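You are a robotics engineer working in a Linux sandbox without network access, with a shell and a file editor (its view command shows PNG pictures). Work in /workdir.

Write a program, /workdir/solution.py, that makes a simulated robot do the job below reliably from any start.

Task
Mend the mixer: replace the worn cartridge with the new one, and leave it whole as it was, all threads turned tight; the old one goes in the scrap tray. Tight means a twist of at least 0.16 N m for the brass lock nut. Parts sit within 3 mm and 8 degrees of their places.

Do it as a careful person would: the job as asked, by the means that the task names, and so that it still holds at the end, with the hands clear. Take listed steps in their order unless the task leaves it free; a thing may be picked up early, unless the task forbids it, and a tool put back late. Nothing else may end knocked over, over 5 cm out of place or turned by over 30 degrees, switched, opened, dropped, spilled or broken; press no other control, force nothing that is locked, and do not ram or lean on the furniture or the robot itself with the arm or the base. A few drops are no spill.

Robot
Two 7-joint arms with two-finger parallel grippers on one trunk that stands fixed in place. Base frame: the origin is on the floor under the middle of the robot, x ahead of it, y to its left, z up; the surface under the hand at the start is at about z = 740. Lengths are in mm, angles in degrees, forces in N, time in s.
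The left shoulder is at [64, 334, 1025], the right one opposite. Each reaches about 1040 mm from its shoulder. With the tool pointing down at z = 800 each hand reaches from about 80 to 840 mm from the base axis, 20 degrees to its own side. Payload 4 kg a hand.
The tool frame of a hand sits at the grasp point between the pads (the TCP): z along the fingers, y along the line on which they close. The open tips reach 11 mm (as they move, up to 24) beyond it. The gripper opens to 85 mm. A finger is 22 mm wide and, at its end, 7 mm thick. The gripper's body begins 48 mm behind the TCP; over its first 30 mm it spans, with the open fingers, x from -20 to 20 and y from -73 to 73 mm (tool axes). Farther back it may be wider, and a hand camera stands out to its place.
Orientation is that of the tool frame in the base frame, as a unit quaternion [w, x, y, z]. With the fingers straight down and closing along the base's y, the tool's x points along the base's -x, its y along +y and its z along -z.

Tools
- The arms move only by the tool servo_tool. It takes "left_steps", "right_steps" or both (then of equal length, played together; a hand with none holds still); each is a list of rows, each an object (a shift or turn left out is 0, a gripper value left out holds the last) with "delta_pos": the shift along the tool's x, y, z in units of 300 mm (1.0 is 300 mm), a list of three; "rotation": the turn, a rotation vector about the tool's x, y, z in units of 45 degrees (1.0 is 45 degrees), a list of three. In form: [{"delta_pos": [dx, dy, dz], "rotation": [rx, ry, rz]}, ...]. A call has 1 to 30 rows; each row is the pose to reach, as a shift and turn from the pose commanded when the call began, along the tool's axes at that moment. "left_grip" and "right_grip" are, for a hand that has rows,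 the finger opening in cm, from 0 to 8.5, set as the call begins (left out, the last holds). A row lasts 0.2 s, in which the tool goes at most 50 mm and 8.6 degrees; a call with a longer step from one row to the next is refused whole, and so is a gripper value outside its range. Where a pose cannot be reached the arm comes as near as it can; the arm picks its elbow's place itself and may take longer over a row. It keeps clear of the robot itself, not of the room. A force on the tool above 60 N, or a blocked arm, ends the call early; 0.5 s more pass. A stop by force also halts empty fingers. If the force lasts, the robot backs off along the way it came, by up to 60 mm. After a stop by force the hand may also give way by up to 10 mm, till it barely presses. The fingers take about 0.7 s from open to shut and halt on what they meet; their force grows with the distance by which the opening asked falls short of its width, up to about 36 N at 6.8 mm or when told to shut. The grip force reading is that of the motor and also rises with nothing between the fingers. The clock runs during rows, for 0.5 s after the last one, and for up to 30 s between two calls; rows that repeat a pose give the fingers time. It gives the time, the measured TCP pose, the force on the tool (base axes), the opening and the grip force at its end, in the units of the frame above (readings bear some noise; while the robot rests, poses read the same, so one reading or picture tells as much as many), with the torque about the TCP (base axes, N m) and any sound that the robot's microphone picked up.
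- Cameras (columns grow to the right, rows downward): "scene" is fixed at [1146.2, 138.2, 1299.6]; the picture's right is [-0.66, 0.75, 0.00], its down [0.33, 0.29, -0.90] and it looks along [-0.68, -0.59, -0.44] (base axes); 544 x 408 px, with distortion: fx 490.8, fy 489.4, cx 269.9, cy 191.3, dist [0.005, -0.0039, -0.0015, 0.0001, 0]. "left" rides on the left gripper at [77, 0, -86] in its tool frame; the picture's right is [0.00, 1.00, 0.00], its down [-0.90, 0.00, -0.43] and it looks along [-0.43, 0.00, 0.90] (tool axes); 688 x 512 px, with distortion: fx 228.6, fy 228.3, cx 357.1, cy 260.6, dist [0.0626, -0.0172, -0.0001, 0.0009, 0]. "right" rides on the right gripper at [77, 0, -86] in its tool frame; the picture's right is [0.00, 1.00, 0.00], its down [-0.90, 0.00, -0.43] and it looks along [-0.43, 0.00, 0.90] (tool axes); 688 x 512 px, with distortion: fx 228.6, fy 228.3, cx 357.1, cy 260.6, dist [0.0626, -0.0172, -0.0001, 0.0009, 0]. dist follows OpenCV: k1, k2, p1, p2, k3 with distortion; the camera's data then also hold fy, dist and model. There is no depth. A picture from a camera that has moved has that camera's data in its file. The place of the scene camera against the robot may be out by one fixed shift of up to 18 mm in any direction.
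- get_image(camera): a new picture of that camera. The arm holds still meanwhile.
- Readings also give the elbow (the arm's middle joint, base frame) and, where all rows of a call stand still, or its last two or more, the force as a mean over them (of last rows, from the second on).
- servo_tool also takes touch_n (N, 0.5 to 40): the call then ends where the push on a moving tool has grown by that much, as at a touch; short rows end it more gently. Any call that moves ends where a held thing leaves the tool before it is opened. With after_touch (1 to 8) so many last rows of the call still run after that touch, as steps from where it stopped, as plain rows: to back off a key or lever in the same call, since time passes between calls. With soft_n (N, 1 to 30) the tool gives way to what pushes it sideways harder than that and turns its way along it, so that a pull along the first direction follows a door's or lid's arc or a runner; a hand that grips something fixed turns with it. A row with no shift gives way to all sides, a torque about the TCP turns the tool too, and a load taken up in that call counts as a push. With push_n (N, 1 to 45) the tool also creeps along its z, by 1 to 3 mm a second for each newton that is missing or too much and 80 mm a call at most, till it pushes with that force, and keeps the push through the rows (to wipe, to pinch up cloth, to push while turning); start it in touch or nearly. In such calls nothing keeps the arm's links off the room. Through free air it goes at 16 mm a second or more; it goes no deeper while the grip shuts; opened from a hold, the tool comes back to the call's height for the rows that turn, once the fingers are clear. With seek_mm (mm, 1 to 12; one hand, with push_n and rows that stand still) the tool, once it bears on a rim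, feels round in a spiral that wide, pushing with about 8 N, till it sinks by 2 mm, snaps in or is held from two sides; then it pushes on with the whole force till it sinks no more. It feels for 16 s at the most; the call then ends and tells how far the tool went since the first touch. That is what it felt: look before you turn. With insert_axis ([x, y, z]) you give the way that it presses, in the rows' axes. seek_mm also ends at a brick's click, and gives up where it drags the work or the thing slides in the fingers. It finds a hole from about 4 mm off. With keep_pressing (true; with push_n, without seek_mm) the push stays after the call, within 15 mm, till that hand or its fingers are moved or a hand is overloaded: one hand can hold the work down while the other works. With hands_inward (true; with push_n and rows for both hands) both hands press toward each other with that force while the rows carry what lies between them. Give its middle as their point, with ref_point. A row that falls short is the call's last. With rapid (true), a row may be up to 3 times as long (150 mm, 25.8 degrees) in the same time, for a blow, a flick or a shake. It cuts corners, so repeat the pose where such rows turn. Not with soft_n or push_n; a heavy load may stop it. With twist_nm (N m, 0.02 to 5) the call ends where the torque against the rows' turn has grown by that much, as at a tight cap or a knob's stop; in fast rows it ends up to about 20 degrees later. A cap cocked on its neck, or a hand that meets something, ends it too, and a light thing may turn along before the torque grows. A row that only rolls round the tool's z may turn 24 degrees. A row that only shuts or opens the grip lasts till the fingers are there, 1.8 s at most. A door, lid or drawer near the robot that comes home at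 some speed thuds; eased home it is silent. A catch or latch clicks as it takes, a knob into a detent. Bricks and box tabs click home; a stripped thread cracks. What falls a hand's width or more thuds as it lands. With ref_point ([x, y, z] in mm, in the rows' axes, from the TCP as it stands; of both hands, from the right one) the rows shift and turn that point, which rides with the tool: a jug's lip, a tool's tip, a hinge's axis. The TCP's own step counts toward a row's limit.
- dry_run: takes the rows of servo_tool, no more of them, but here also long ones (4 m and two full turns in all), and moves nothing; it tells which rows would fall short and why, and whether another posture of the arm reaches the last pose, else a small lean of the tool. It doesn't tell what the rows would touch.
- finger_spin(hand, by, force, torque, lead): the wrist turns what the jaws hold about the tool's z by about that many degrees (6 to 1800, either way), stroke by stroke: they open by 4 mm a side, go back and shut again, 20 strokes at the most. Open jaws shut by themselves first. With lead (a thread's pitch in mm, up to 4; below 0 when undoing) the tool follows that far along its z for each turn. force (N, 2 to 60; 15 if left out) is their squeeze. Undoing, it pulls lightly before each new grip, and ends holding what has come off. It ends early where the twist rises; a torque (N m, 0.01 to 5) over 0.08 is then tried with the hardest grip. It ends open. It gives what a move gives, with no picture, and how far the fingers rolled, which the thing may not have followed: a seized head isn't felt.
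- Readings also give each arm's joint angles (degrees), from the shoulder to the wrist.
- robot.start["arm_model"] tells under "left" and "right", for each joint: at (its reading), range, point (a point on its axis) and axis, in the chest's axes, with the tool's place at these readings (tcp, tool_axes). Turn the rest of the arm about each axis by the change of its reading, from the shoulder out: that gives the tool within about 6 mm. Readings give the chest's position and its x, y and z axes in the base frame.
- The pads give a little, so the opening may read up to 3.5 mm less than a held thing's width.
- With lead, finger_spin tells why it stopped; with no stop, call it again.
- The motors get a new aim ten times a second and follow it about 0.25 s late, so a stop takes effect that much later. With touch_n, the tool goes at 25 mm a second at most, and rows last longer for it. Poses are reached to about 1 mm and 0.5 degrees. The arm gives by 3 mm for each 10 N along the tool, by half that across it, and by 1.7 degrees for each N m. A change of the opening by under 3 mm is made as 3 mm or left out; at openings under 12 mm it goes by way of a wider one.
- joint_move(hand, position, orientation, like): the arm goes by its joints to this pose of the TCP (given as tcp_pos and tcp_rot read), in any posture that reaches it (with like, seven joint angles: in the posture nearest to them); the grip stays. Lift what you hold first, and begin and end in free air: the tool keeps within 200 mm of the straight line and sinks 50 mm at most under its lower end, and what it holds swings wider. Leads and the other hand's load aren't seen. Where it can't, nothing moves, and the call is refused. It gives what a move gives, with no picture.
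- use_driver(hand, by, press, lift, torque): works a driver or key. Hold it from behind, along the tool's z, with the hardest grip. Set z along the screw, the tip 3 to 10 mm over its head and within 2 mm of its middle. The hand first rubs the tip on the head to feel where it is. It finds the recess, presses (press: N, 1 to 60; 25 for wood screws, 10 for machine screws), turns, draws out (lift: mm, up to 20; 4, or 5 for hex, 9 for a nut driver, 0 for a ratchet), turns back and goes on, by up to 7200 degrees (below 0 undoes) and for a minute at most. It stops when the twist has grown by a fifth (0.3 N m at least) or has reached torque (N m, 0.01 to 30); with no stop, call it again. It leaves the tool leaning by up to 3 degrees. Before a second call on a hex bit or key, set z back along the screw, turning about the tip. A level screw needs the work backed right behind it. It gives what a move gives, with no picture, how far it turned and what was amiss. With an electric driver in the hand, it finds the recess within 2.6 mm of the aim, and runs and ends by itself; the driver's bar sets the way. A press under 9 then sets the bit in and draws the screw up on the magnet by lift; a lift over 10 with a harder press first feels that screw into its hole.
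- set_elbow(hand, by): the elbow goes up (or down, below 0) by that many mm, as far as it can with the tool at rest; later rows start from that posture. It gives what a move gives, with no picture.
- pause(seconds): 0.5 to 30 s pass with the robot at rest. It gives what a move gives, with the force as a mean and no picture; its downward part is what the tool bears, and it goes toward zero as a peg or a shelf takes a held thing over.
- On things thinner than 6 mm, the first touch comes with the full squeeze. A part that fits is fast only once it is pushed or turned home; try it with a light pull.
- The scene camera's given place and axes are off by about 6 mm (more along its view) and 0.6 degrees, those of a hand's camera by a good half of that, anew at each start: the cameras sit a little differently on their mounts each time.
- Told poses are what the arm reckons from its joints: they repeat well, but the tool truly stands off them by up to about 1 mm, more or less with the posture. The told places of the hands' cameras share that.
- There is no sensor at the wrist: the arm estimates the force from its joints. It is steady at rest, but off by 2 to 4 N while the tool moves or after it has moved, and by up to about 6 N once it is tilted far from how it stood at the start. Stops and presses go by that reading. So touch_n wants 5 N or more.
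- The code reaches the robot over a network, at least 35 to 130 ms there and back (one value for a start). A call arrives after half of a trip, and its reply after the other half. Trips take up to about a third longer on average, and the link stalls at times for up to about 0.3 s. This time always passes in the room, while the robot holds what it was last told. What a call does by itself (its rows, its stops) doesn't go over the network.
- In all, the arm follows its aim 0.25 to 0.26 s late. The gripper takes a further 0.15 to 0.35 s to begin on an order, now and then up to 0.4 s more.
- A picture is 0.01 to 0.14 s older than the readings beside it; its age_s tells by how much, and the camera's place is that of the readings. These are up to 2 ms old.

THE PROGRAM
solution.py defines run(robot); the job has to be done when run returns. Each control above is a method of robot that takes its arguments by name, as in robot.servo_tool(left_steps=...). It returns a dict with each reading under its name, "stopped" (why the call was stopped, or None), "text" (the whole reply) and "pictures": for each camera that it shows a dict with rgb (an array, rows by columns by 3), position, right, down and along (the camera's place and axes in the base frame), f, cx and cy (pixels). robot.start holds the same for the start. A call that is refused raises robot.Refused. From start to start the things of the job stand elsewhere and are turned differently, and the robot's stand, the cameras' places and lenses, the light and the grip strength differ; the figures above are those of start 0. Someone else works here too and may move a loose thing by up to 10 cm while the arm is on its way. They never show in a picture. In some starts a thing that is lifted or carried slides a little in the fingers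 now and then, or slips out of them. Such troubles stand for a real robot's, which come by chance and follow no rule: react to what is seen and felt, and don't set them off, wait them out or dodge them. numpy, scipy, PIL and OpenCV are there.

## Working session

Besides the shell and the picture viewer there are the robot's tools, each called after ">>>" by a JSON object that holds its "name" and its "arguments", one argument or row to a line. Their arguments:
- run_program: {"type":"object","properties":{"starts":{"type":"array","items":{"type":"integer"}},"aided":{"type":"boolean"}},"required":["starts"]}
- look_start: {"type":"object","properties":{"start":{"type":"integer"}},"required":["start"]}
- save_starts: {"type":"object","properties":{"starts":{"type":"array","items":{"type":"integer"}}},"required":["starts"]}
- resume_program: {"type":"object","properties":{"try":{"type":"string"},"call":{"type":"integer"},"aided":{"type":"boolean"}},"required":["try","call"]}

Start 0 reads:
time: 0.0
left_tcp_pos: [456.1, -60.0, 1159.9]
left_tcp_rot: [0.0, 0.0, 1.0, 0.0]
left_wrist_force: [0.0, 0.0, 0.0]
left_torque: [0.0, 0.0, 0.0]
left_opening: 85.3
left_grip_force: 0.0
left_joint angles: [44.3, 38.8, -0.3, 29.3, 0.2, 111.8, 135.5]
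left_elbow: [253.0, 149.1, 1353.0]
right_tcp_pos: [379.4, -499.3, 1153.0]
right_tcp_rot: [0.001, 0.001, 1.0, 0.0]
right_wrist_force: [0.0, 0.0, 0.0]
right_torque: [0.0, 0.0, 0.0]
right_opening: 85.3
right_grip_force: 0.0
right_joint angles: [1.7, 6.6, 35.0, 80.9, -3.8, 93.7, -147.3]
right_elbow: [112.0, -335.0, 1441.9]
chest position: [0.1, -0.0, 1024.9]
chest axes: [[1.0, -0.0002, 0.0], [0.0002, 1.0, 0.0], [0.0, 0.0, 1.0]]
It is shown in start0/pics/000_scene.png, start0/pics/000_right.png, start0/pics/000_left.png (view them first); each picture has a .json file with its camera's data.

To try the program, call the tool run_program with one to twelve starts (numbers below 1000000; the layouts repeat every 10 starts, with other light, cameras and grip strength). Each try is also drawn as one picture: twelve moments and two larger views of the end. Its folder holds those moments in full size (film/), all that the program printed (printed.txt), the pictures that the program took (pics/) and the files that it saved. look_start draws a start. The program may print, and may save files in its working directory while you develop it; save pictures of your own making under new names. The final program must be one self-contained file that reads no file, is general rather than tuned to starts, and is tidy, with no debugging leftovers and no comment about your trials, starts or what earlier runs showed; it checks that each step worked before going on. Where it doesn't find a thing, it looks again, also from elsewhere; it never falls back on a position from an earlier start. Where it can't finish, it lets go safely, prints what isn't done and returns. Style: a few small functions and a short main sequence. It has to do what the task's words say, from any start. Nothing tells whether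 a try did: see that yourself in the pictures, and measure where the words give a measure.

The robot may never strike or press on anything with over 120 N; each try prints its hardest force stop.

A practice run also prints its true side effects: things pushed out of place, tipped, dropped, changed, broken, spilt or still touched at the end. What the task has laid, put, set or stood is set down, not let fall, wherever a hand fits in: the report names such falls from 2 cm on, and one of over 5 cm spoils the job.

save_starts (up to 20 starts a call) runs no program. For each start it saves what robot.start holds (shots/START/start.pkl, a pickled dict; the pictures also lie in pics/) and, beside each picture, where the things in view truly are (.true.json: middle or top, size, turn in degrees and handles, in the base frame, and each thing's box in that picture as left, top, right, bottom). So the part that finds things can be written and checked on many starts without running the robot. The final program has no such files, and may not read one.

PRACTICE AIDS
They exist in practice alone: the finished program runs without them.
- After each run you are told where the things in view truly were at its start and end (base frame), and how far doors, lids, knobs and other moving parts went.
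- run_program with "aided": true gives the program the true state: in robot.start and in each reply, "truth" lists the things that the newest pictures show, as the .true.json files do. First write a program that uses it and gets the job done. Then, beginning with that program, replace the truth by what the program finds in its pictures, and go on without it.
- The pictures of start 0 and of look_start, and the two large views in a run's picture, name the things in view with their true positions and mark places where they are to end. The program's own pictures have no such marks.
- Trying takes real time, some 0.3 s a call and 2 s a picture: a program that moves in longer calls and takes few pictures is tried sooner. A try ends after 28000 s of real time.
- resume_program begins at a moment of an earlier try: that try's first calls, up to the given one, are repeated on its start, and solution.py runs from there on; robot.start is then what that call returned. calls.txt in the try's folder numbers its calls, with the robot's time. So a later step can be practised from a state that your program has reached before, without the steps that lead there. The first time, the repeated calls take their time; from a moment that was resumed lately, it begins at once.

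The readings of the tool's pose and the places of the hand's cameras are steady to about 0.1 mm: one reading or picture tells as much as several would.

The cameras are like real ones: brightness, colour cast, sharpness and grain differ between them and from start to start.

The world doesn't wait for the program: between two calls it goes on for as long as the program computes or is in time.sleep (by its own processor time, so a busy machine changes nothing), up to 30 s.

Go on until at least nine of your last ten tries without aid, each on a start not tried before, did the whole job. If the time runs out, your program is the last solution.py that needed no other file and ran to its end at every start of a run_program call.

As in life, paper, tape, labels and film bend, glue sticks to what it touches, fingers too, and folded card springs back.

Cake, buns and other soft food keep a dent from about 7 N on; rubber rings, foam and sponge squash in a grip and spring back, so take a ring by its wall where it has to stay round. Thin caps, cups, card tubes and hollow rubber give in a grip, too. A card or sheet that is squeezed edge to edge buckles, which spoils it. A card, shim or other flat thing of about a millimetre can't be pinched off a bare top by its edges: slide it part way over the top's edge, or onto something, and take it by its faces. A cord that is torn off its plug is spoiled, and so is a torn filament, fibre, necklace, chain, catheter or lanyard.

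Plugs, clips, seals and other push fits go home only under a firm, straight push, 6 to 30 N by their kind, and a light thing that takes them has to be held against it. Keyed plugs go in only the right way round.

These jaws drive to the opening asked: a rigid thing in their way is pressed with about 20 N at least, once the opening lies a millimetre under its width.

```bash
cd /workdir; ls -laR . | head -50; cat start0/pics/*.json; nproc; free -g; python3 -V
```

```text
.:
total 16
drwxr-xr-x  4 agent agent 4096 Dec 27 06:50 .
drwxr-xr-x 22 root  root  4096 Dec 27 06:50 ..
drwxr-xr-x  2 agent agent 4096 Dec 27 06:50 pics
drwxr-xr-x  3 agent agent 4096 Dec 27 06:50 start0

./pics:
total 8
drwxr-xr-x 2 agent agent 4096 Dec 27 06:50 .
drwxr-xr-x 4 agent agent 4096 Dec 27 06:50 ..

./start0:
total 12
drwxr-xr-x 3 agent agent 4096 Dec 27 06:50 .
drwxr-xr-x 4 agent agent 4096 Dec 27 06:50 ..
drwxr-xr-x 2 agent agent 4096 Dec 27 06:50 pics

./start0/pics:
total 1364
drwxr-xr-x 2 agent agent   4096 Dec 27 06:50 .
drwxr-xr-x 3 agent agent   4096 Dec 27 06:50 ..
-rw-r--r-- 1 agent agent    273 Jan  1  1970 000_left.json
-rw-r--r-- 1 agent agent 548816 Jan  1  1970 000_left.png
-rw-r--r-- 1 agent agent    272 Jan  1  1970 000_right.json
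-rw-r--r-- 1 agent agent 475886 Jan  1  1970 000_right.png
-rw-r--r-- 1 agent agent    274 Jan  1  1970 000_scene.json
-rw-r--r-- 1 agent agent 346807 Jan  1  1970 000_scene.png
{"position": [378.5, -59.3, 1246.0], "right": [-0.0002, 1.0, 0.0005], "down": [0.9024, -0.0001, 0.4308], "along": [0.4308, 0.0006, -0.9024], "f": 228.6, "cx": 357.1, "cy": 260.6, "fy": 228.3, "dist": [0.0626, -0.0172, -0.0001, 0.0009, 0], "model": "radial", "age_s": 0.052}{"position": [302.8, -499.2, 1238.3], "right": [0.0012, 1.0, 0.001], "down": [0.9021, -0.0015, 0.4316], "along": [0.4316, 0.0004, -0.9021], "f": 228.6, "cx": 357.1, "cy": 260.6, "fy": 228.3, "dist": [0.0626, -0.0172, -0.0001, 0.0009, 0], "model": "radial", "age_s": 0.042}{"position": [1146.2, 138.2, 1299.6], "right": [-0.6591, 0.752, 0.0], "down": [0.3314, 0.2905, -0.8976], "along": [-0.6751, -0.5917, -0.4407], "f": 490.8, "cx": 269.9, "cy": 191.3, "fy": 489.4, "dist": [0.005, -0.0039, -0.0015, 0.0001, 0], "model": "radial", "age_s": 0.036}2
               total        used        free      shared  buff/cache   available
Mem:               3           0           3           0           0           3
Swap:              0           0           0
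Python 3.13.15
```

View /workdir/start0/pics/000_scene.png

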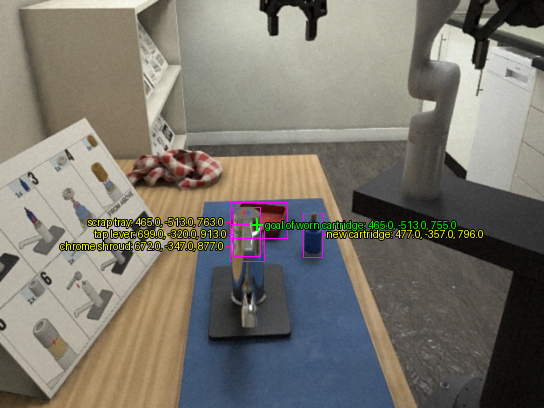

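View /workdir/start0/pics/000_right.png

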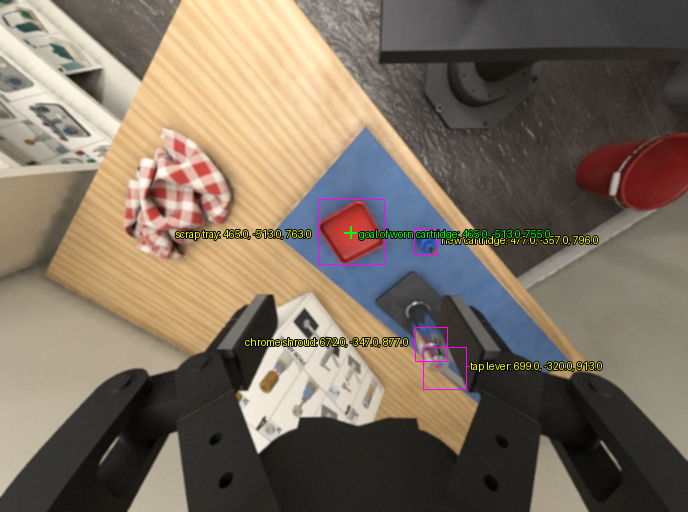

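View /workdir/start0/pics/000_left.png

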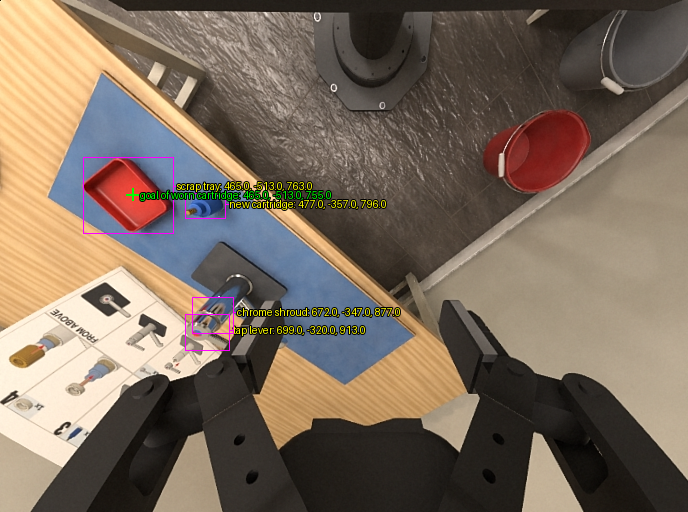

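>>> {"name": "save_starts", "arguments": {
  "starts": [0,1,2,3,4,5,6,7,8,9,10,11,12,13,14,15,16,17,18,19]
}}

```text
shots/0: start.pkl, pics/000_scene.true.json, pics/000_right.true.json, pics/000_left.true.json
shots/1: start.pkl, pics/000_scene.true.json, pics/000_right.true.json, pics/000_left.true.json
shots/2: start.pkl, pics/000_scene.true.json, pics/000_right.true.json, pics/000_left.true.json
shots/3: start.pkl, pics/000_scene.true.json, pics/000_right.true.json, pics/000_left.true.json
shots/4: start.pkl, pics/000_scene.true.json, pics/000_right.true.json, pics/000_left.true.json
shots/5: start.pkl, pics/000_scene.true.json, pics/000_right.true.json, pics/000_left.true.json
shots/6: start.pkl, pics/000_scene.true.json, pics/000_right.true.json, pics/000_left.true.json
shots/7: start.pkl, pics/000_scene.true.json, pics/000_right.true.json, pics/000_left.true.json
shots/8: start.pkl, pics/000_scene.true.json, pics/000_right.true.json, pics/000_left.true.json
shots/9: start.pkl, pics/000_scene.true.json, pics/000_right.true.json, pics/000_left.true.json
shots/10: start.pkl, pics/000_scene.true.json, pics/000_right.true.json, pics/000_left.true.json
shots/11: start.pkl, pics/000_scene.true.json, pics/000_right.true.json, pics/000_left.true.json
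shots/12: start.pkl, pics/000_scene.true.json, pics/000_right.true.json, pics/000_left.true.json
shots/13: start.pkl, pics/000_scene.true.json, pics/000_right.true.json, pics/000_left.true.json
shots/14: start.pkl, pics/000_scene.true.json, pics/000_right.true.json, pics/000_left.true.json
shots/15: start.pkl, pics/000_scene.true.json, pics/000_right.true.json, pics/000_left.true.json
shots/16: start.pkl, pics/000_scene.true.json, pics/000_right.true.json, pics/000_left.true.json
shots/17: start.pkl, pics/000_scene.true.json, pics/000_right.true.json, pics/000_left.true.json
shots/18: start.pkl, pics/000_scene.true.json, pics/000_right.true.json, pics/000_left.true.json
shots/19: start.pkl, pics/000_scene.true.json, pics/000_right.true.json, pics/000_left.true.json
```

>>> {"name": "look_start", "arguments": {
  "start": 1
}}

```text
time: 0.0
left_tcp_pos: [371.7, 270.4, 1162.1]
left_tcp_rot: [0.0, 0.0, 1.0, 0.0]
left_wrist_force: [0.0, 0.0, 0.0]
left_torque: [0.0, 0.0, 0.0]
left_opening: 85.3
left_grip_force: 0.2
left_joint angles: [-53.9, 28.1, -104.5, 83.1, 27.9, 102.9, 134.2]
left_elbow: [163.0, 493.9, 1399.0]
right_tcp_pos: [371.4, -59.1, 1168.6]
right_tcp_rot: [0.0, 0.0, 1.0, 0.0]
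right_wrist_force: [0.0, 0.0, 0.0]
right_torque: [0.0, 0.0, 0.0]
right_opening: 85.3
right_grip_force: 0.1
right_joint angles: [39.5, 14.0, -1.9, 67.8, 0.5, 98.2, 138.7]
right_elbow: [142.0, -269.1, 1433.0]
chest position: [-0.1, -0.0, 1024.6]
chest axes: [[1.0, 0.0004, 0.0], [-0.0004, 1.0, 0.0], [0.0, 0.0, 1.0]]
pictures: runs/002_start1/pics/000_scene.png, runs/002_start1/pics/000_right.png, runs/002_start1/pics/000_left.png
```

```bash
cd /workdir; ls -R shots/0; cat shots/0/pics/000_scene.true.json; echo; cat shots/0/pics/000_left.true.json; python3 -c "
import pickle
d=pickle.load(open('shots/0/start.pkl','rb'))
for k,v in d.items():
    if k=='pictures':
        for c,p in v.items(): print(c,{a:(b if a!='rgb' else b.shape) for a,b in p.items()})
    else: print(k,':',v)
"
```

```text
shots/0:
pics
start.pkl

shots/0/pics:
000_left.json
000_left.png
000_left.true.json
000_right.json
000_right.png
000_right.true.json
000_scene.json
000_scene.png
000_scene.true.json
{"time_s": 0.0, "things": [{"name": "new cartridge", "centre": [477.0, -357.0, 796.0], "size": [35.0, 35.0, 91.0], "yaw": -7.0, "tilt": 0, "foot_top_z": [751.0, 842.0], "box": [303, 213, 322, 257]}, {"name": "tap lever", "centre": [699.0, -320.0, 913.0], "size": [119.0, 42.0, 25.0], "yaw": -135.0, "tilt": 3, "foot_top_z": [897.0, 928.0], "box": [233, 207, 260, 256]}, {"name": "chrome shroud", "centre": [672.0, -347.0, 877.0], "size": [53.0, 53.0, 48.0], "yaw": -135.0, "tilt": 0, "foot_top_z": [853.0, 901.0], "box": [230, 224, 264, 261]}, {"name": "scrap tray", "top": [465.0, -513.0, 755.0], "size": [102.0, 102.0], "yaw": 30.0}, {"name": "scrap tray", "centre": [465.0, -513.0, 763.0], "size": [110.0, 110.0, 25.0], "yaw": -150.0, "tilt": 0, "foot_top_z": [751.0, 776.0], "box": [230, 202, 287, 238]}]}
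{"time_s": 0.0, "things": [{"name": "new cartridge", "centre": [477.0, -357.0, 796.0], "size": [35.0, 35.0, 91.0], "yaw": -7.0, "tilt": 0, "foot_top_z": [751.0, 842.0], "box": [185, 193, 225, 218]}, {"name": "tap lever", "centre": [699.0, -320.0, 913.0], "size": [119.0, 42.0, 25.0], "yaw": -135.0, "tilt": 3, "foot_top_z": [897.0, 928.0], "box": [185, 314, 229, 350]}, {"name": "chrome shroud", "centre": [672.0, -347.0, 877.0], "size": [53.0, 53.0, 48.0], "yaw": -135.0, "tilt": 0, "foot_top_z": [853.0, 901.0], "box": [192, 297, 233, 333]}, {"name": "scrap tray", "top": [465.0, -513.0, 755.0], "size": [102.0, 102.0], "yaw": 30.0}, {"name": "scrap tray", "centre": [465.0, -513.0, 763.0], "size": [110.0, 110.0, 25.0], "yaw": -150.0, "tilt": 0, "foot_top_z": [751.0, 776.0], "box": [83, 157, 173, 233]}]}stopped : None
text : time: 0.0
left_tcp_pos: [456.1, -60.0, 1159.9]
left_tcp_rot: [0.0, 0.0, 1.0, 0.0]
left_wrist_force: [0.0, 0.0, 0.0]
left_torque: [0.0, 0.0, 0.0]
left_opening: 85.3
left_grip_force: 0.0
left_joint angles: [44.3, 38.8, -0.3, 29.3, 0.2, 111.8, 135.5]
left_elbow: [253.0, 149.1, 1353.0]
right_tcp_pos: [379.4, -499.3, 1153.0]
right_tcp_rot: [0.001, 0.001, 1.0, 0.0]
right_wrist_force: [0.0, 0.0, 0.0]
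right_torque: [0.0, 0.0, 0.0]
right_opening: 85.3
right_grip_force: 0.0
right_joint angles: [1.7, 6.6, 35.0, 80.9, -3.8, 93.7, -147.3]
right_elbow: [112.0, -335.0, 1441.9]
chest position: [0.1, -0.0, 1024.9]
chest axes: [[1.0, -0.0002, 0.0], [0.0002, 1.0, 0.0], [0.0, 0.0, 1.0]]
time : 0.0
left_tcp_pos : [456.1, -60.0, 1159.9]
left_tcp_rot : [0.0, 0.0, 1.0, 0.0]
left_wrist_force : [0.0, 0.0, 0.0]
left_torque : [0.0, 0.0, 0.0]
left_opening : 85.3
left_grip_force : 0.0
left_joint angles : [44.3, 38.8, -0.3, 29.3, 0.2, 111.8, 135.5]
left_elbow : [253.0, 149.1, 1353.0]
right_tcp_pos : [379.4, -499.3, 1153.0]
right_tcp_rot : [0.001, 0.001, 1.0, 0.0]
right_wrist_force : [0.0, 0.0, 0.0]
right_torque : [0.0, 0.0, 0.0]
right_opening : 85.3
right_grip_force : 0.0
right_joint angles : [1.7, 6.6, 35.0, 80.9, -3.8, 93.7, -147.3]
right_elbow : [112.0, -335.0, 1441.9]
chest position : [0.1, -0.0, 1024.9]
chest axes : [[1.0, -0.0002, 0.0], [0.0002, 1.0, 0.0], [0.0, 0.0, 1.0]]
scene {'position': array([1146.2,  138.2, 1299.6]), 'right': array([-0.6591,  0.752 ,  0.    ]), 'down': array([ 0.3314,  0.2905, -0.8976]), 'along': array([-0.6751, -0.5917, -0.4407]), 'f': 490.8, 'cx': 269.9, 'cy': 191.3, 'fy': 489.4, 'dist': array([ 0.005 , -0.0039, -0.0015,  0.0001,  0.    ]), 'model': 'radial', 'age_s': 0.036, 'rgb': (408, 544, 3)}
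right {'position': array([ 302.8, -499.2, 1238.3]), 'right': array([0.0012, 1.    , 0.001 ]), 'down': array([ 0.9021, -0.0015,  0.4316]), 'along': array([ 4.316e-01,  4.000e-04, -9.021e-01]), 'f': 228.6, 'cx': 357.1, 'cy': 260.6, 'fy': 228.3, 'dist': array([ 0.0626, -0.0172, -0.0001,  0.0009,  0.    ]), 'model': 'radial', 'age_s': 0.042, 'rgb': (512, 688, 3)}
left {'position': array([ 378.5,  -59.3, 1246. ]), 'right': array([-2.e-04,  1.e+00,  5.e-04]), 'down': array([ 9.024e-01, -1.000e-04,  4.308e-01]), 'along': array([ 4.308e-01,  6.000e-04, -9.024e-01]), 'f': 228.6, 'cx': 357.1, 'cy': 260.6, 'fy': 228.3, 'dist': array([ 0.0626, -0.0172, -0.0001,  0.0009,  0.    ]), 'model': 'radial', 'age_s': 0.052, 'rgb': (512, 688, 3)}
arm_model : {'left': {'at': [44.32, 38.84, -0.3, 29.33, 0.2, 111.83, 135.51], 'range': [[-175.0, 175.0], [-126.0, 126.0], [-175.0, 175.0], [2.0, 145.0], [-175.0, 175.0], [-117.0, 117.0], [-175.0, 175.0]], 'point': [[60.0, 330.0, -128.4], [63.8, 333.8, 0.0], [162.6, 246.2, 163.9], [252.5, 149.5, 327.8], [386.1, 9.4, 405.3], [456.1, -59.6, 444.7], [456.0, -59.8, 277.2]], 'axis': [[0.0, 0.0, -1.0], [0.6987, 0.7154, 0.0], [0.4486, -0.4382, 0.7789], [0.7016, 0.7126, -0.0032], [0.6623, -0.6504, 0.3719], [0.7007, 0.7135, -0.0001], [0.0, -0.0001, -1.0]], 'slides': [False, False, False, False, False, False, False], 'tcp': [456.0, -59.8, 135.2], 'tool_axes': [[-1.0, -0.0001, 0.0], [-0.0001, 1.0, -0.0001], [0.0, -0.0001, -1.0]]}, 'right': {'at': [1.7, 6.58, 34.96, 80.86, -3.83, 93.71, -147.25], 'range': [[-175.0, 175.0], [-126.0, 126.0], [-175.0, 175.0], [2.0, 145.0], [-175.0, 175.0], [-117.0, 117.0], [-175.0, 175.0]], 'point': [[60.0, -330.0, -128.4], [60.2, -335.4, 0.0], [84.4, -341.0, 209.0], [112.0, -335.0, 417.6], [290.2, -442.4, 430.7], [379.2, -499.6, 437.6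], [379.4, -499.3, 270.2]], 'axis': [[0.0, 0.0, 1.0], [-0.0297, 0.9996, 0.0], [-0.1145, -0.0034, -0.9934], [0.5446, 0.8361, -0.0656], [-0.8385, 0.541, -0.0651], [0.5421, 0.8403, 0.0009], [-0.0009, -0.0005, 1.0]], 'slides': [False, False, False, False, False, False, False], 'tcp': [379.5, -499.3, 128.1], 'tool_axes': [[-1.0, 0.0014, -0.0009], [0.0014, 1.0, 0.0005], [0.0009, 0.0005, -1.0]]}}
```

```bash
cd /workdir; python3 -c "
from PIL import Image
ims=[Image.open(f'shots/{i}/pics/000_scene.png') for i in range(10)]
W,H=ims[0].size
for n,rng in enumerate([range(0,6),range(6,10)]):
    o=Image.new('RGB',(W*3,H*2))
    for j,i in enumerate(rng): o.paste(ims[i],(j%3*W,j//3*H))
    o.save(f'pics/scenes{n}.png')
"
```

```text
(no output)
```

View /workdir/pics/scenes0.png

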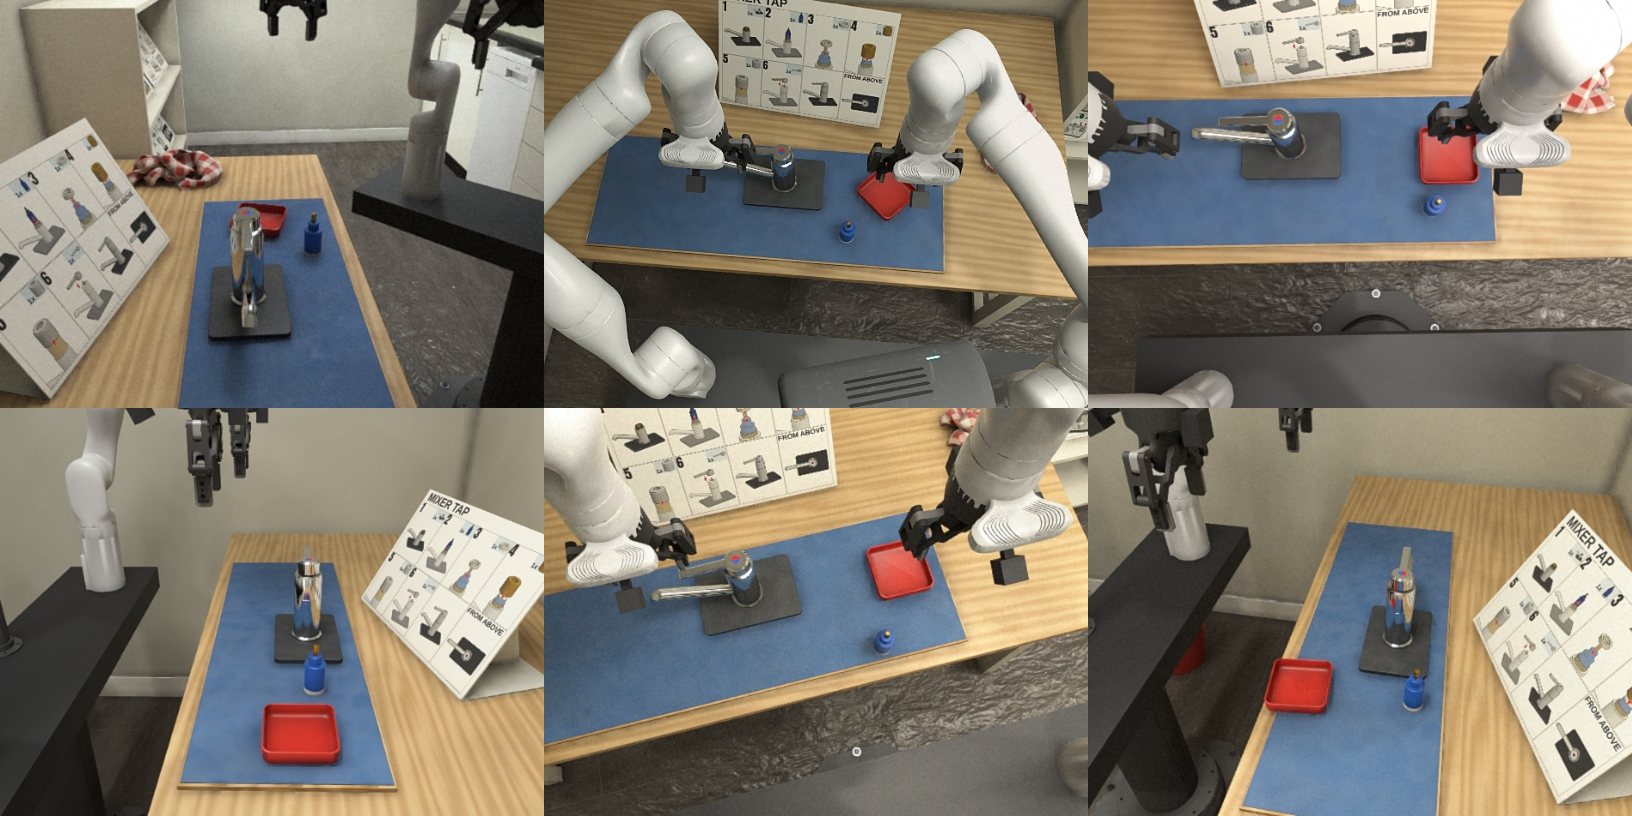

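View /workdir/pics/scenes1.png

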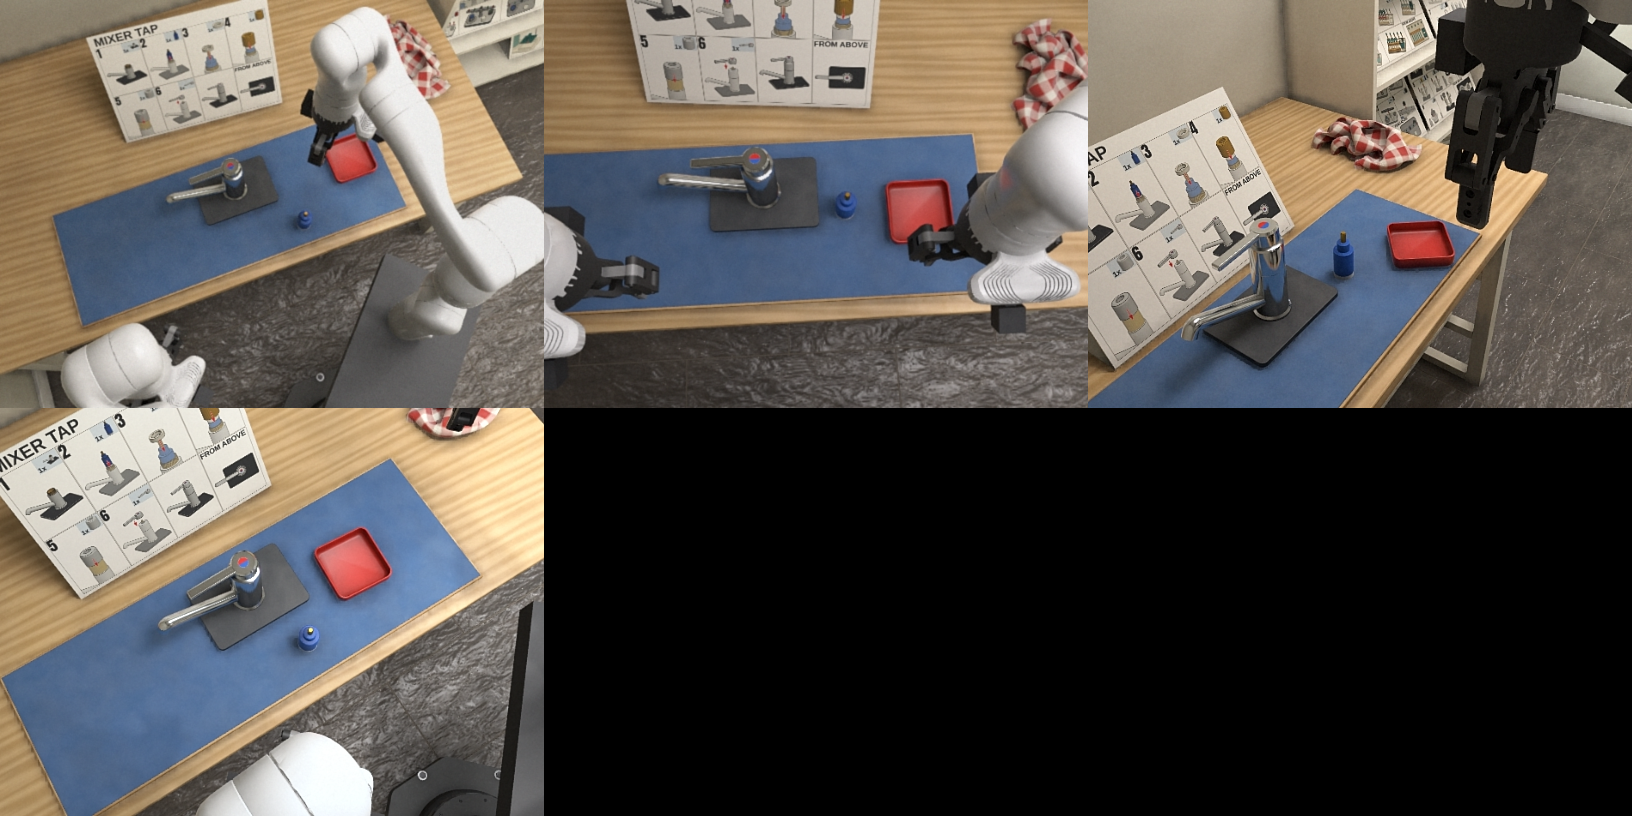

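```bash
cd /workdir; python3 -c "
import json,pickle
for i in range(20):
    th={}
    for c in ['scene','left','right']:
        for t in json.load(open(f'shots/{i}/pics/000_{c}.true.json'))['things']:
            th[t['name']+('T' if 'top' in t else '')]=t
    d=pickle.load(open(f'shots/{i}/start.pkl','rb'))
    print(i,d['left_tcp_pos'],d['right_tcp_pos'],d['left_joint angles'],d['right_joint angles'], d['chest position'])
    for k,t in sorted(th.items()): print('   ',k,t.get('centre',t.get('top')),t['size'],t['yaw'],t.get('tilt'),t.get('foot_top_z'))
" | head -90
python3 -c "
from PIL import Image
a=Image.open('shots/1/pics/000_scene.png').crop((165,0,365,135)).resize((1200,810),Image.LANCZOS)
a.save('pics/sheet.png')
"
```

```text
0 [456.1, -60.0, 1159.9] [379.4, -499.3, 1153.0] [44.3, 38.8, -0.3, 29.3, 0.2, 111.8, 135.5] [1.7, 6.6, 35.0, 80.9, -3.8, 93.7, -147.3] [0.1, -0.0, 1024.9]
    chrome shroud [672.0, -347.0, 877.0] [53.0, 53.0, 48.0] -135.0 0 [853.0, 901.0]
    new cartridge [477.0, -357.0, 796.0] [35.0, 35.0, 91.0] -7.0 0 [751.0, 842.0]
    scrap tray [465.0, -513.0, 763.0] [110.0, 110.0, 25.0] -150.0 0 [751.0, 776.0]
    scrap trayT [465.0, -513.0, 755.0] [102.0, 102.0] 30.0 None None
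    tap lever [699.0, -320.0, 913.0] [119.0, 42.0, 25.0] -135.0 3 [897.0, 928.0]
1 [371.7, 270.4, 1162.1] [371.4, -59.1, 1168.6] [-53.9, 28.1, -104.5, 83.1, 27.9, 102.9, 134.2] [39.5, 14.0, -1.9, 67.8, 0.5, 98.2, 138.7] [-0.1, -0.0, 1024.6]
    blue work board [476.0, 210.0, 745.0] [840.0, 296.0, 11.0] -90.0 0 [740.0, 751.0]
    chrome shroud [521.0, 180.0, 877.0] [53.0, 53.0, 48.0] -90.0 0 [853.0, 901.0]
    mixer tap body [521.0, 217.0, 809.0] [264.0, 130.0, 117.0] -90.0 0 [751.0, 867.0]
    new cartridge [399.0, 22.0, 796.0] [35.0, 35.0, 91.0] -100.0 0 [751.0, 842.0]
    scrap tray [514.0, -68.0, 763.0] [110.0, 110.0, 25.0] 46.0 0 [751.0, 776.0]
    scrap trayT [514.0, -68.0, 755.0] [102.0, 102.0] -134.0 None None
    tap lever [521.0, 218.0, 913.0] [119.0, 42.0, 25.0] -90.0 3 [897.0, 928.0]
2 [428.0, 334.6, 1104.8] [448.2, -103.3, 1085.7] [118.5, -32.6, 81.7, 89.2, 32.4, 95.1, 144.9] [11.0, 21.5, -29.2, 75.3, 10.3, 85.8, 140.7] [0.1, 0.1, 1024.7]
    blue work board [476.0, 210.0, 745.0] [840.0, 296.0, 11.0] -90.0 0 [740.0, 751.0]
    chrome shroud [521.0, 180.0, 877.0] [53.0, 53.0, 48.0] -90.0 0 [853.0, 901.0]
    mixer tap body [521.0, 217.0, 809.0] [264.0, 130.0, 117.0] -90.0 0 [751.0, 867.0]
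    new cartridge [397.0, -87.0, 796.0] [35.0, 35.0, 91.0] -63.0 0 [751.0, 842.0]
    scrap tray [496.0, -120.0, 763.0] [110.0, 110.0, 25.0] -90.0 0 [751.0, 776.0]
    scrap trayT [496.0, -120.0, 755.0] [102.0, 102.0] 90.0 None None
    tap lever [521.0, 218.0, 913.0] [119.0, 42.0, 25.0] -90.0 3 [897.0, 928.0]
3 [439.8, 134.0, 1081.0] [420.3, -187.1, 1108.0] [2.5, 19.5, -35.8, 80.2, 11.3, 83.9, 142.1] [-14.8, 15.2, -48.3, 82.7, 11.3, 87.1, 146.9] [-0.0, -0.0, 1025.0]
    blue work board [526.0, 60.0, 745.0] [840.0, 296.0, 11.0] -90.0 0 [740.0, 751.0]
    chrome shroud [571.0, 30.0, 877.0] [53.0, 53.0, 48.0] -90.0 0 [853.0, 901.0]
    mixer tap body [571.0, 67.0, 809.0] [264.0, 130.0, 117.0] -90.0 0 [751.0, 867.0]
    new cartridge [576.0, -145.0, 796.0] [35.0, 35.0, 91.0] 130.0 0 [751.0, 842.0]
    scrap tray [546.0, -270.0, 763.0] [110.0, 110.0, 25.0] -90.0 0 [751.0, 776.0]
    scrap trayT [546.0, -270.0, 755.0] [102.0, 102.0] 90.0 None None
    tap lever [571.0, 68.0, 913.0] [119.0, 42.0, 25.0] -90.0 3 [897.0, 928.0]
4 [460.1, 289.5, 1092.5] [365.4, -89.9, 1173.9] [-37.7, 23.3, -65.4, 82.5, 21.1, 87.5, 153.3] [35.0, 10.7, -3.9, 71.1, 0.7, 98.3, 141.2] [0.0, -0.1, 1024.7]
    blue work board [476.0, 210.0, 745.0] [840.0, 296.0, 11.0] -90.0 0 [740.0, 751.0]
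    chrome shroud [521.0, 180.0, 877.0] [53.0, 53.0, 48.0] -90.0 0 [853.0, 901.0]
    mixer tap body [521.0, 217.0, 809.0] [264.0, 130.0, 117.0] -90.0 0 [751.0, 867.0]
    new cartridge [357.0, -45.0, 796.0] [35.0, 35.0, 91.0] -102.0 0 [751.0, 842.0]
    scrap tray [496.0, -120.0, 763.0] [110.0, 110.0, 25.0] -90.0 0 [751.0, 776.0]
    scrap trayT [496.0, -120.0, 755.0] [102.0, 102.0] 90.0 None None
    tap lever [521.0, 218.0, 913.0] [119.0, 42.0, 25.0] -90.0 3 [897.0, 928.0]
5 [408.5, 209.8, 1115.6] [352.5, -132.4, 1157.9] [-12.2, 10.4, -38.0, 84.5, 6.3, 87.4, 154.4] [30.4, 5.5, -3.9, 80.2, 0.4, 94.3, 145.8] [0.1, -0.2, 1025.0]
    blue work board [576.0, 110.0, 745.0] [840.0, 296.0, 11.0] -90.0 0 [740.0, 751.0]
    chrome shroud [621.0, 80.0, 877.0] [53.0, 53.0, 48.0] -90.0 0 [853.0, 901.0]
    mixer tap body [621.0, 117.0, 809.0] [264.0, 130.0, 117.0] -90.0 0 [751.0, 867.0]
    new cartridge [667.0, -71.0, 796.0] [35.0, 35.0, 91.0] -177.0 0 [751.0, 842.0]
    scrap tray [460.0, -76.0, 763.0] [110.0, 110.0, 25.0] -84.0 0 [751.0, 776.0]
    scrap trayT [460.0, -76.0, 755.0] [102.0, 102.0] 96.0 None None
    tap lever [621.0, 118.0, 913.0] [119.0, 42.0, 25.0] -90.0 3 [897.0, 928.0]
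6 [459.0, -17.0, 1167.7] [375.9, -501.8, 1163.7] [46.5, 33.4, 15.6, 38.2, -9.1, 109.3, 143.6] [0.8, 6.4, 34.6, 79.0, -3.7, 95.6, -146.8] [-0.0, 0.0, 1024.5]
    chrome shroud [566.0, -453.0, 877.0] [53.0, 53.0, 48.0] -135.0 0 [853.0, 901.0]
    mixer tap body [593.0, -427.0, 809.0] [264.0, 130.0, 117.0] -135.0 0 [751.0, 867.0]
    new cartridge [375.0, -446.0, 796.0] [35.0, 35.0, 91.0] 24.0 0 [751.0, 842.0]
    scrap tray [336.0, -648.0, 763.0] [110.0, 110.0, 25.0] -135.0 0 [751.0, 776.0]
    scrap trayT [336.0, -648.0, 755.0] [102.0, 102.0] 45.0 None None
    tap lever [593.0, -426.0, 913.0] [119.0, 42.0, 25.0] -135.0 3 [897.0, 928.0]
7 [399.9, 227.2, 1137.6] [426.6, -171.6, 1094.3] [-17.1, 8.2, -39.9, 82.8, 5.3, 90.8, 157.4] [-14.0, 18.5, -52.2, 82.8, 14.6, 85.8, 142.1] [0.0, 0.0, 1024.9]
    blue work board [576.0, 110.0, 745.0] [840.0, 296.0, 11.0] -90.0 0 [740.0, 751.0]
    chrome shroud [621.0, 80.0, 877.0] [53.0, 53.0, 48.0] -90.0 0 [853.0, 901.0]
    mixer tap body [621.0, 117.0, 809.0] [264.0, 130.0, 117.0] -90.0 0 [751.0, 867.0]
    new cartridge [585.0, -61.0, 796.0] [35.0, 35.0, 91.0] -37.0 0 [751.0, 842.0]
    scrap tray [572.0, -189.0, 763.0] [110.0, 110.0, 25.0] 0.0 0 [751.0, 776.0]
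    scrap trayT [572.0, -189.0, 755.0] [102.0, 102.0] -180.0 None None
    tap lever [621.0, 118.0, 913.0] [119.0, 42.0, 25.0] -90.0 3 [897.0, 928.0]
8 [357.0, 289.7, 1183.1] [452.7, -78.9, 1115.8] [56.7, -3.9, 45.7, 84.0, 2.8, 98.7, 169.4] [21.4, 22.4, -18.1, 66.7, 6.7, 91.9, 142.1] [0.1, 0.0, 1024.7]
    chrome shroud [721.0, 180.0, 877.0] [53.0, 53.0, 48.0] -90.0 0 [853.0, 901.0]
    new cartridge [682.0, 38.0, 796.0] [35.0, 35.0, 91.0] -96.0 0 [751.0, 842.0]
    scrap tray [605.0, -96.0, 763.0] [110.0, 110.0, 25.0] -51.0 0 [751.0, 776.0]
    scrap trayT [605.0, -96.0, 755.0] [102.0, 102.0] 129.0 None None
    tap lever [721.0, 218.0, 913.0] [119.0, 42.0, 25.0] -90.0 3 [897.0, 928.0]
9 [543.3, -27.7, 1082.9] [421.6, -593.0, 1087.0] [31.5, 45.4, -17.6, 33.0, 12.7, 102.7, 138.8] [-18.2, 19.1, 26.5, 77.2, -8.4, 85.5, -135.9] [0.1, -0.1, 1024.7]
    blue work board [662.0, -294.0, 745.0] [840.0, 296.0, 11.0] -135.0 0 [740.0, 751.0]
    chrome shroud [672.0, -347.0, 877.0] [53.0, 53.0, 48.0] -135.0 0 [853.0, 901.0]
    new cartridge [549.0, -289.0, 796.0] [35.0, 35.0, 91.0] -134.0 0 [751.0, 842.0]Traceback (most recent call last):
  File "<string>", line 10, in <module>
    for k,t in sorted(th.items()): print('   ',k,t.get('centre',t.get('top')),t['size'],t['yaw'],t.get('tilt'),t.get('foot_top_z'))
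                                                                              ~^^^^^^^^
KeyError: 'size'
```

View /workdir/pics/sheet.png

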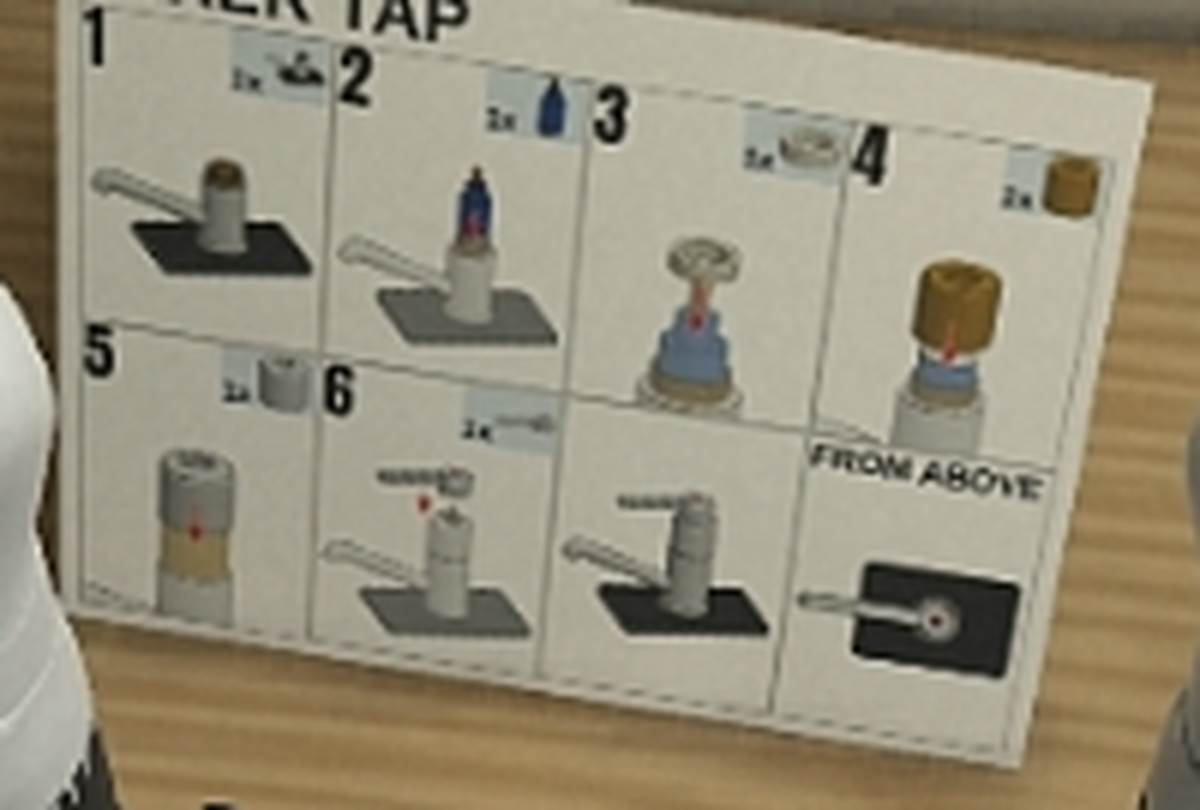

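```bash
cd /workdir; python3 -c "
import json,pickle
for i in range(9,20):
    th={}
    for c in ['scene','left','right']:
        for t in json.load(open(f'shots/{i}/pics/000_{c}.true.json'))['things']:
            th[t['name']+('T' if 'top' in t else '')]=t
    d=pickle.load(open(f'shots/{i}/start.pkl','rb'))
    print(i,d['left_tcp_pos'],d['right_tcp_pos'])
    for k,t in sorted(th.items()):
        if 'size' not in t: print('   ',t)
        elif k in('chrome shroud','new cartridge','scrap tray'): print('   ',k,t.get('centre',t.get('top')),t['yaw'])
        elif k not in ('tap lever','scrap trayT','blue work board','mixer tap body'): print('   ',t)
"
python3 -c "
from PIL import Image
for cam in ['left','right']:
    ims=[Image.open(f'shots/{i}/pics/000_{cam}.png').resize((516,384)) for i in range(10)]
    W,H=ims[0].size
    o=Image.new('RGB',(W*4,H*3))
    for j in range(10): o.paste(ims[j],(j%4*W,j//4*H))
    o.save(f'pics/all_{cam}.png')
"
```

```text
9 [543.3, -27.7, 1082.9] [421.6, -593.0, 1087.0]
    chrome shroud [672.0, -347.0, 877.0] -135.0
    new cartridge [549.0, -289.0, 796.0] -134.0
    {'name': 'red tea towel', 'centre': [414.0, -882.0, 765.0], 'corners': [[349.0, -764.0, 763.0], [276.0, -856.0, 743.0], [504.0, -995.0, 741.0], [535.0, -918.0, 742.0]], 'top_z': 819.0, 'own_corners': [[504.0, -995.0, 741.0], [457.0, -835.0, 743.0], [289.0, -869.0, 741.0], [374.0, -943.0, 741.0]], 'lies_open': 0.21, 'box': [131, 90, 261, 255]}
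    scrap tray [501.0, -448.0, 763.0] -139.0
10 [459.8, -6.7, 1175.2] [267.5, -373.8, 1087.7]
    chrome shroud [672.0, -347.0, 877.0] -135.0
    new cartridge [477.0, -357.0, 796.0] -7.0
    scrap tray [465.0, -513.0, 763.0] -150.0
11 [427.0, 335.5, 1125.5] [370.2, -67.0, 1176.9]
    chrome shroud [521.0, 180.0, 877.0] -90.0
    new cartridge [399.0, 22.0, 796.0] -100.0
    scrap tray [514.0, -68.0, 763.0] 46.0
12 [378.4, 260.8, 1131.2] [368.1, -78.5, 1169.6]
    chrome shroud [521.0, 180.0, 877.0] -90.0
    new cartridge [397.0, -87.0, 796.0] -63.0
    scrap tray [496.0, -120.0, 763.0] -90.0
13 [434.0, 152.4, 1089.7] [419.7, -188.7, 1092.6]
    chrome shroud [571.0, 30.0, 877.0] -90.0
    new cartridge [576.0, -145.0, 796.0] 130.0
    scrap tray [546.0, -270.0, 763.0] -90.0
14 [439.3, 319.6, 1102.2] [373.9, -43.5, 1130.4]
    chrome shroud [521.0, 180.0, 877.0] -90.0
    new cartridge [357.0, -45.0, 796.0] -102.0
    scrap tray [496.0, -120.0, 763.0] -90.0
15 [415.9, 197.0, 1089.2] [427.1, -170.2, 1131.9]
    chrome shroud [621.0, 80.0, 877.0] -90.0
    new cartridge [667.0, -71.0, 796.0] -177.0
    scrap tray [460.0, -76.0, 763.0] -84.0
16 [539.7, -63.8, 1080.6] [312.4, -486.4, 1147.0]
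    chrome shroud [566.0, -453.0, 877.0] -135.0
    new cartridge [375.0, -446.0, 796.0] 24.0
    scrap tray [336.0, -648.0, 763.0] -135.0
17 [401.7, 223.6, 1132.1] [360.7, -106.1, 1177.0]
    chrome shroud [621.0, 80.0, 877.0] -90.0
    new cartridge [585.0, -61.0, 796.0] -37.0
18 [458.3, 293.1, 1097.8] [373.2, -50.1, 1088.6]
    chrome shroud [721.0, 180.0, 877.0] -90.0
    new cartridge [682.0, 38.0, 796.0] -96.0
    scrap tray [605.0, -96.0, 763.0] -51.0
19 [373.3, -45.5, 1114.3] [343.8, -523.3, 1127.6]
    chrome shroud [672.0, -347.0, 877.0] -135.0
    new cartridge [549.0, -289.0, 796.0] -134.0
    scrap tray [501.0, -448.0, 763.0] -139.0
```

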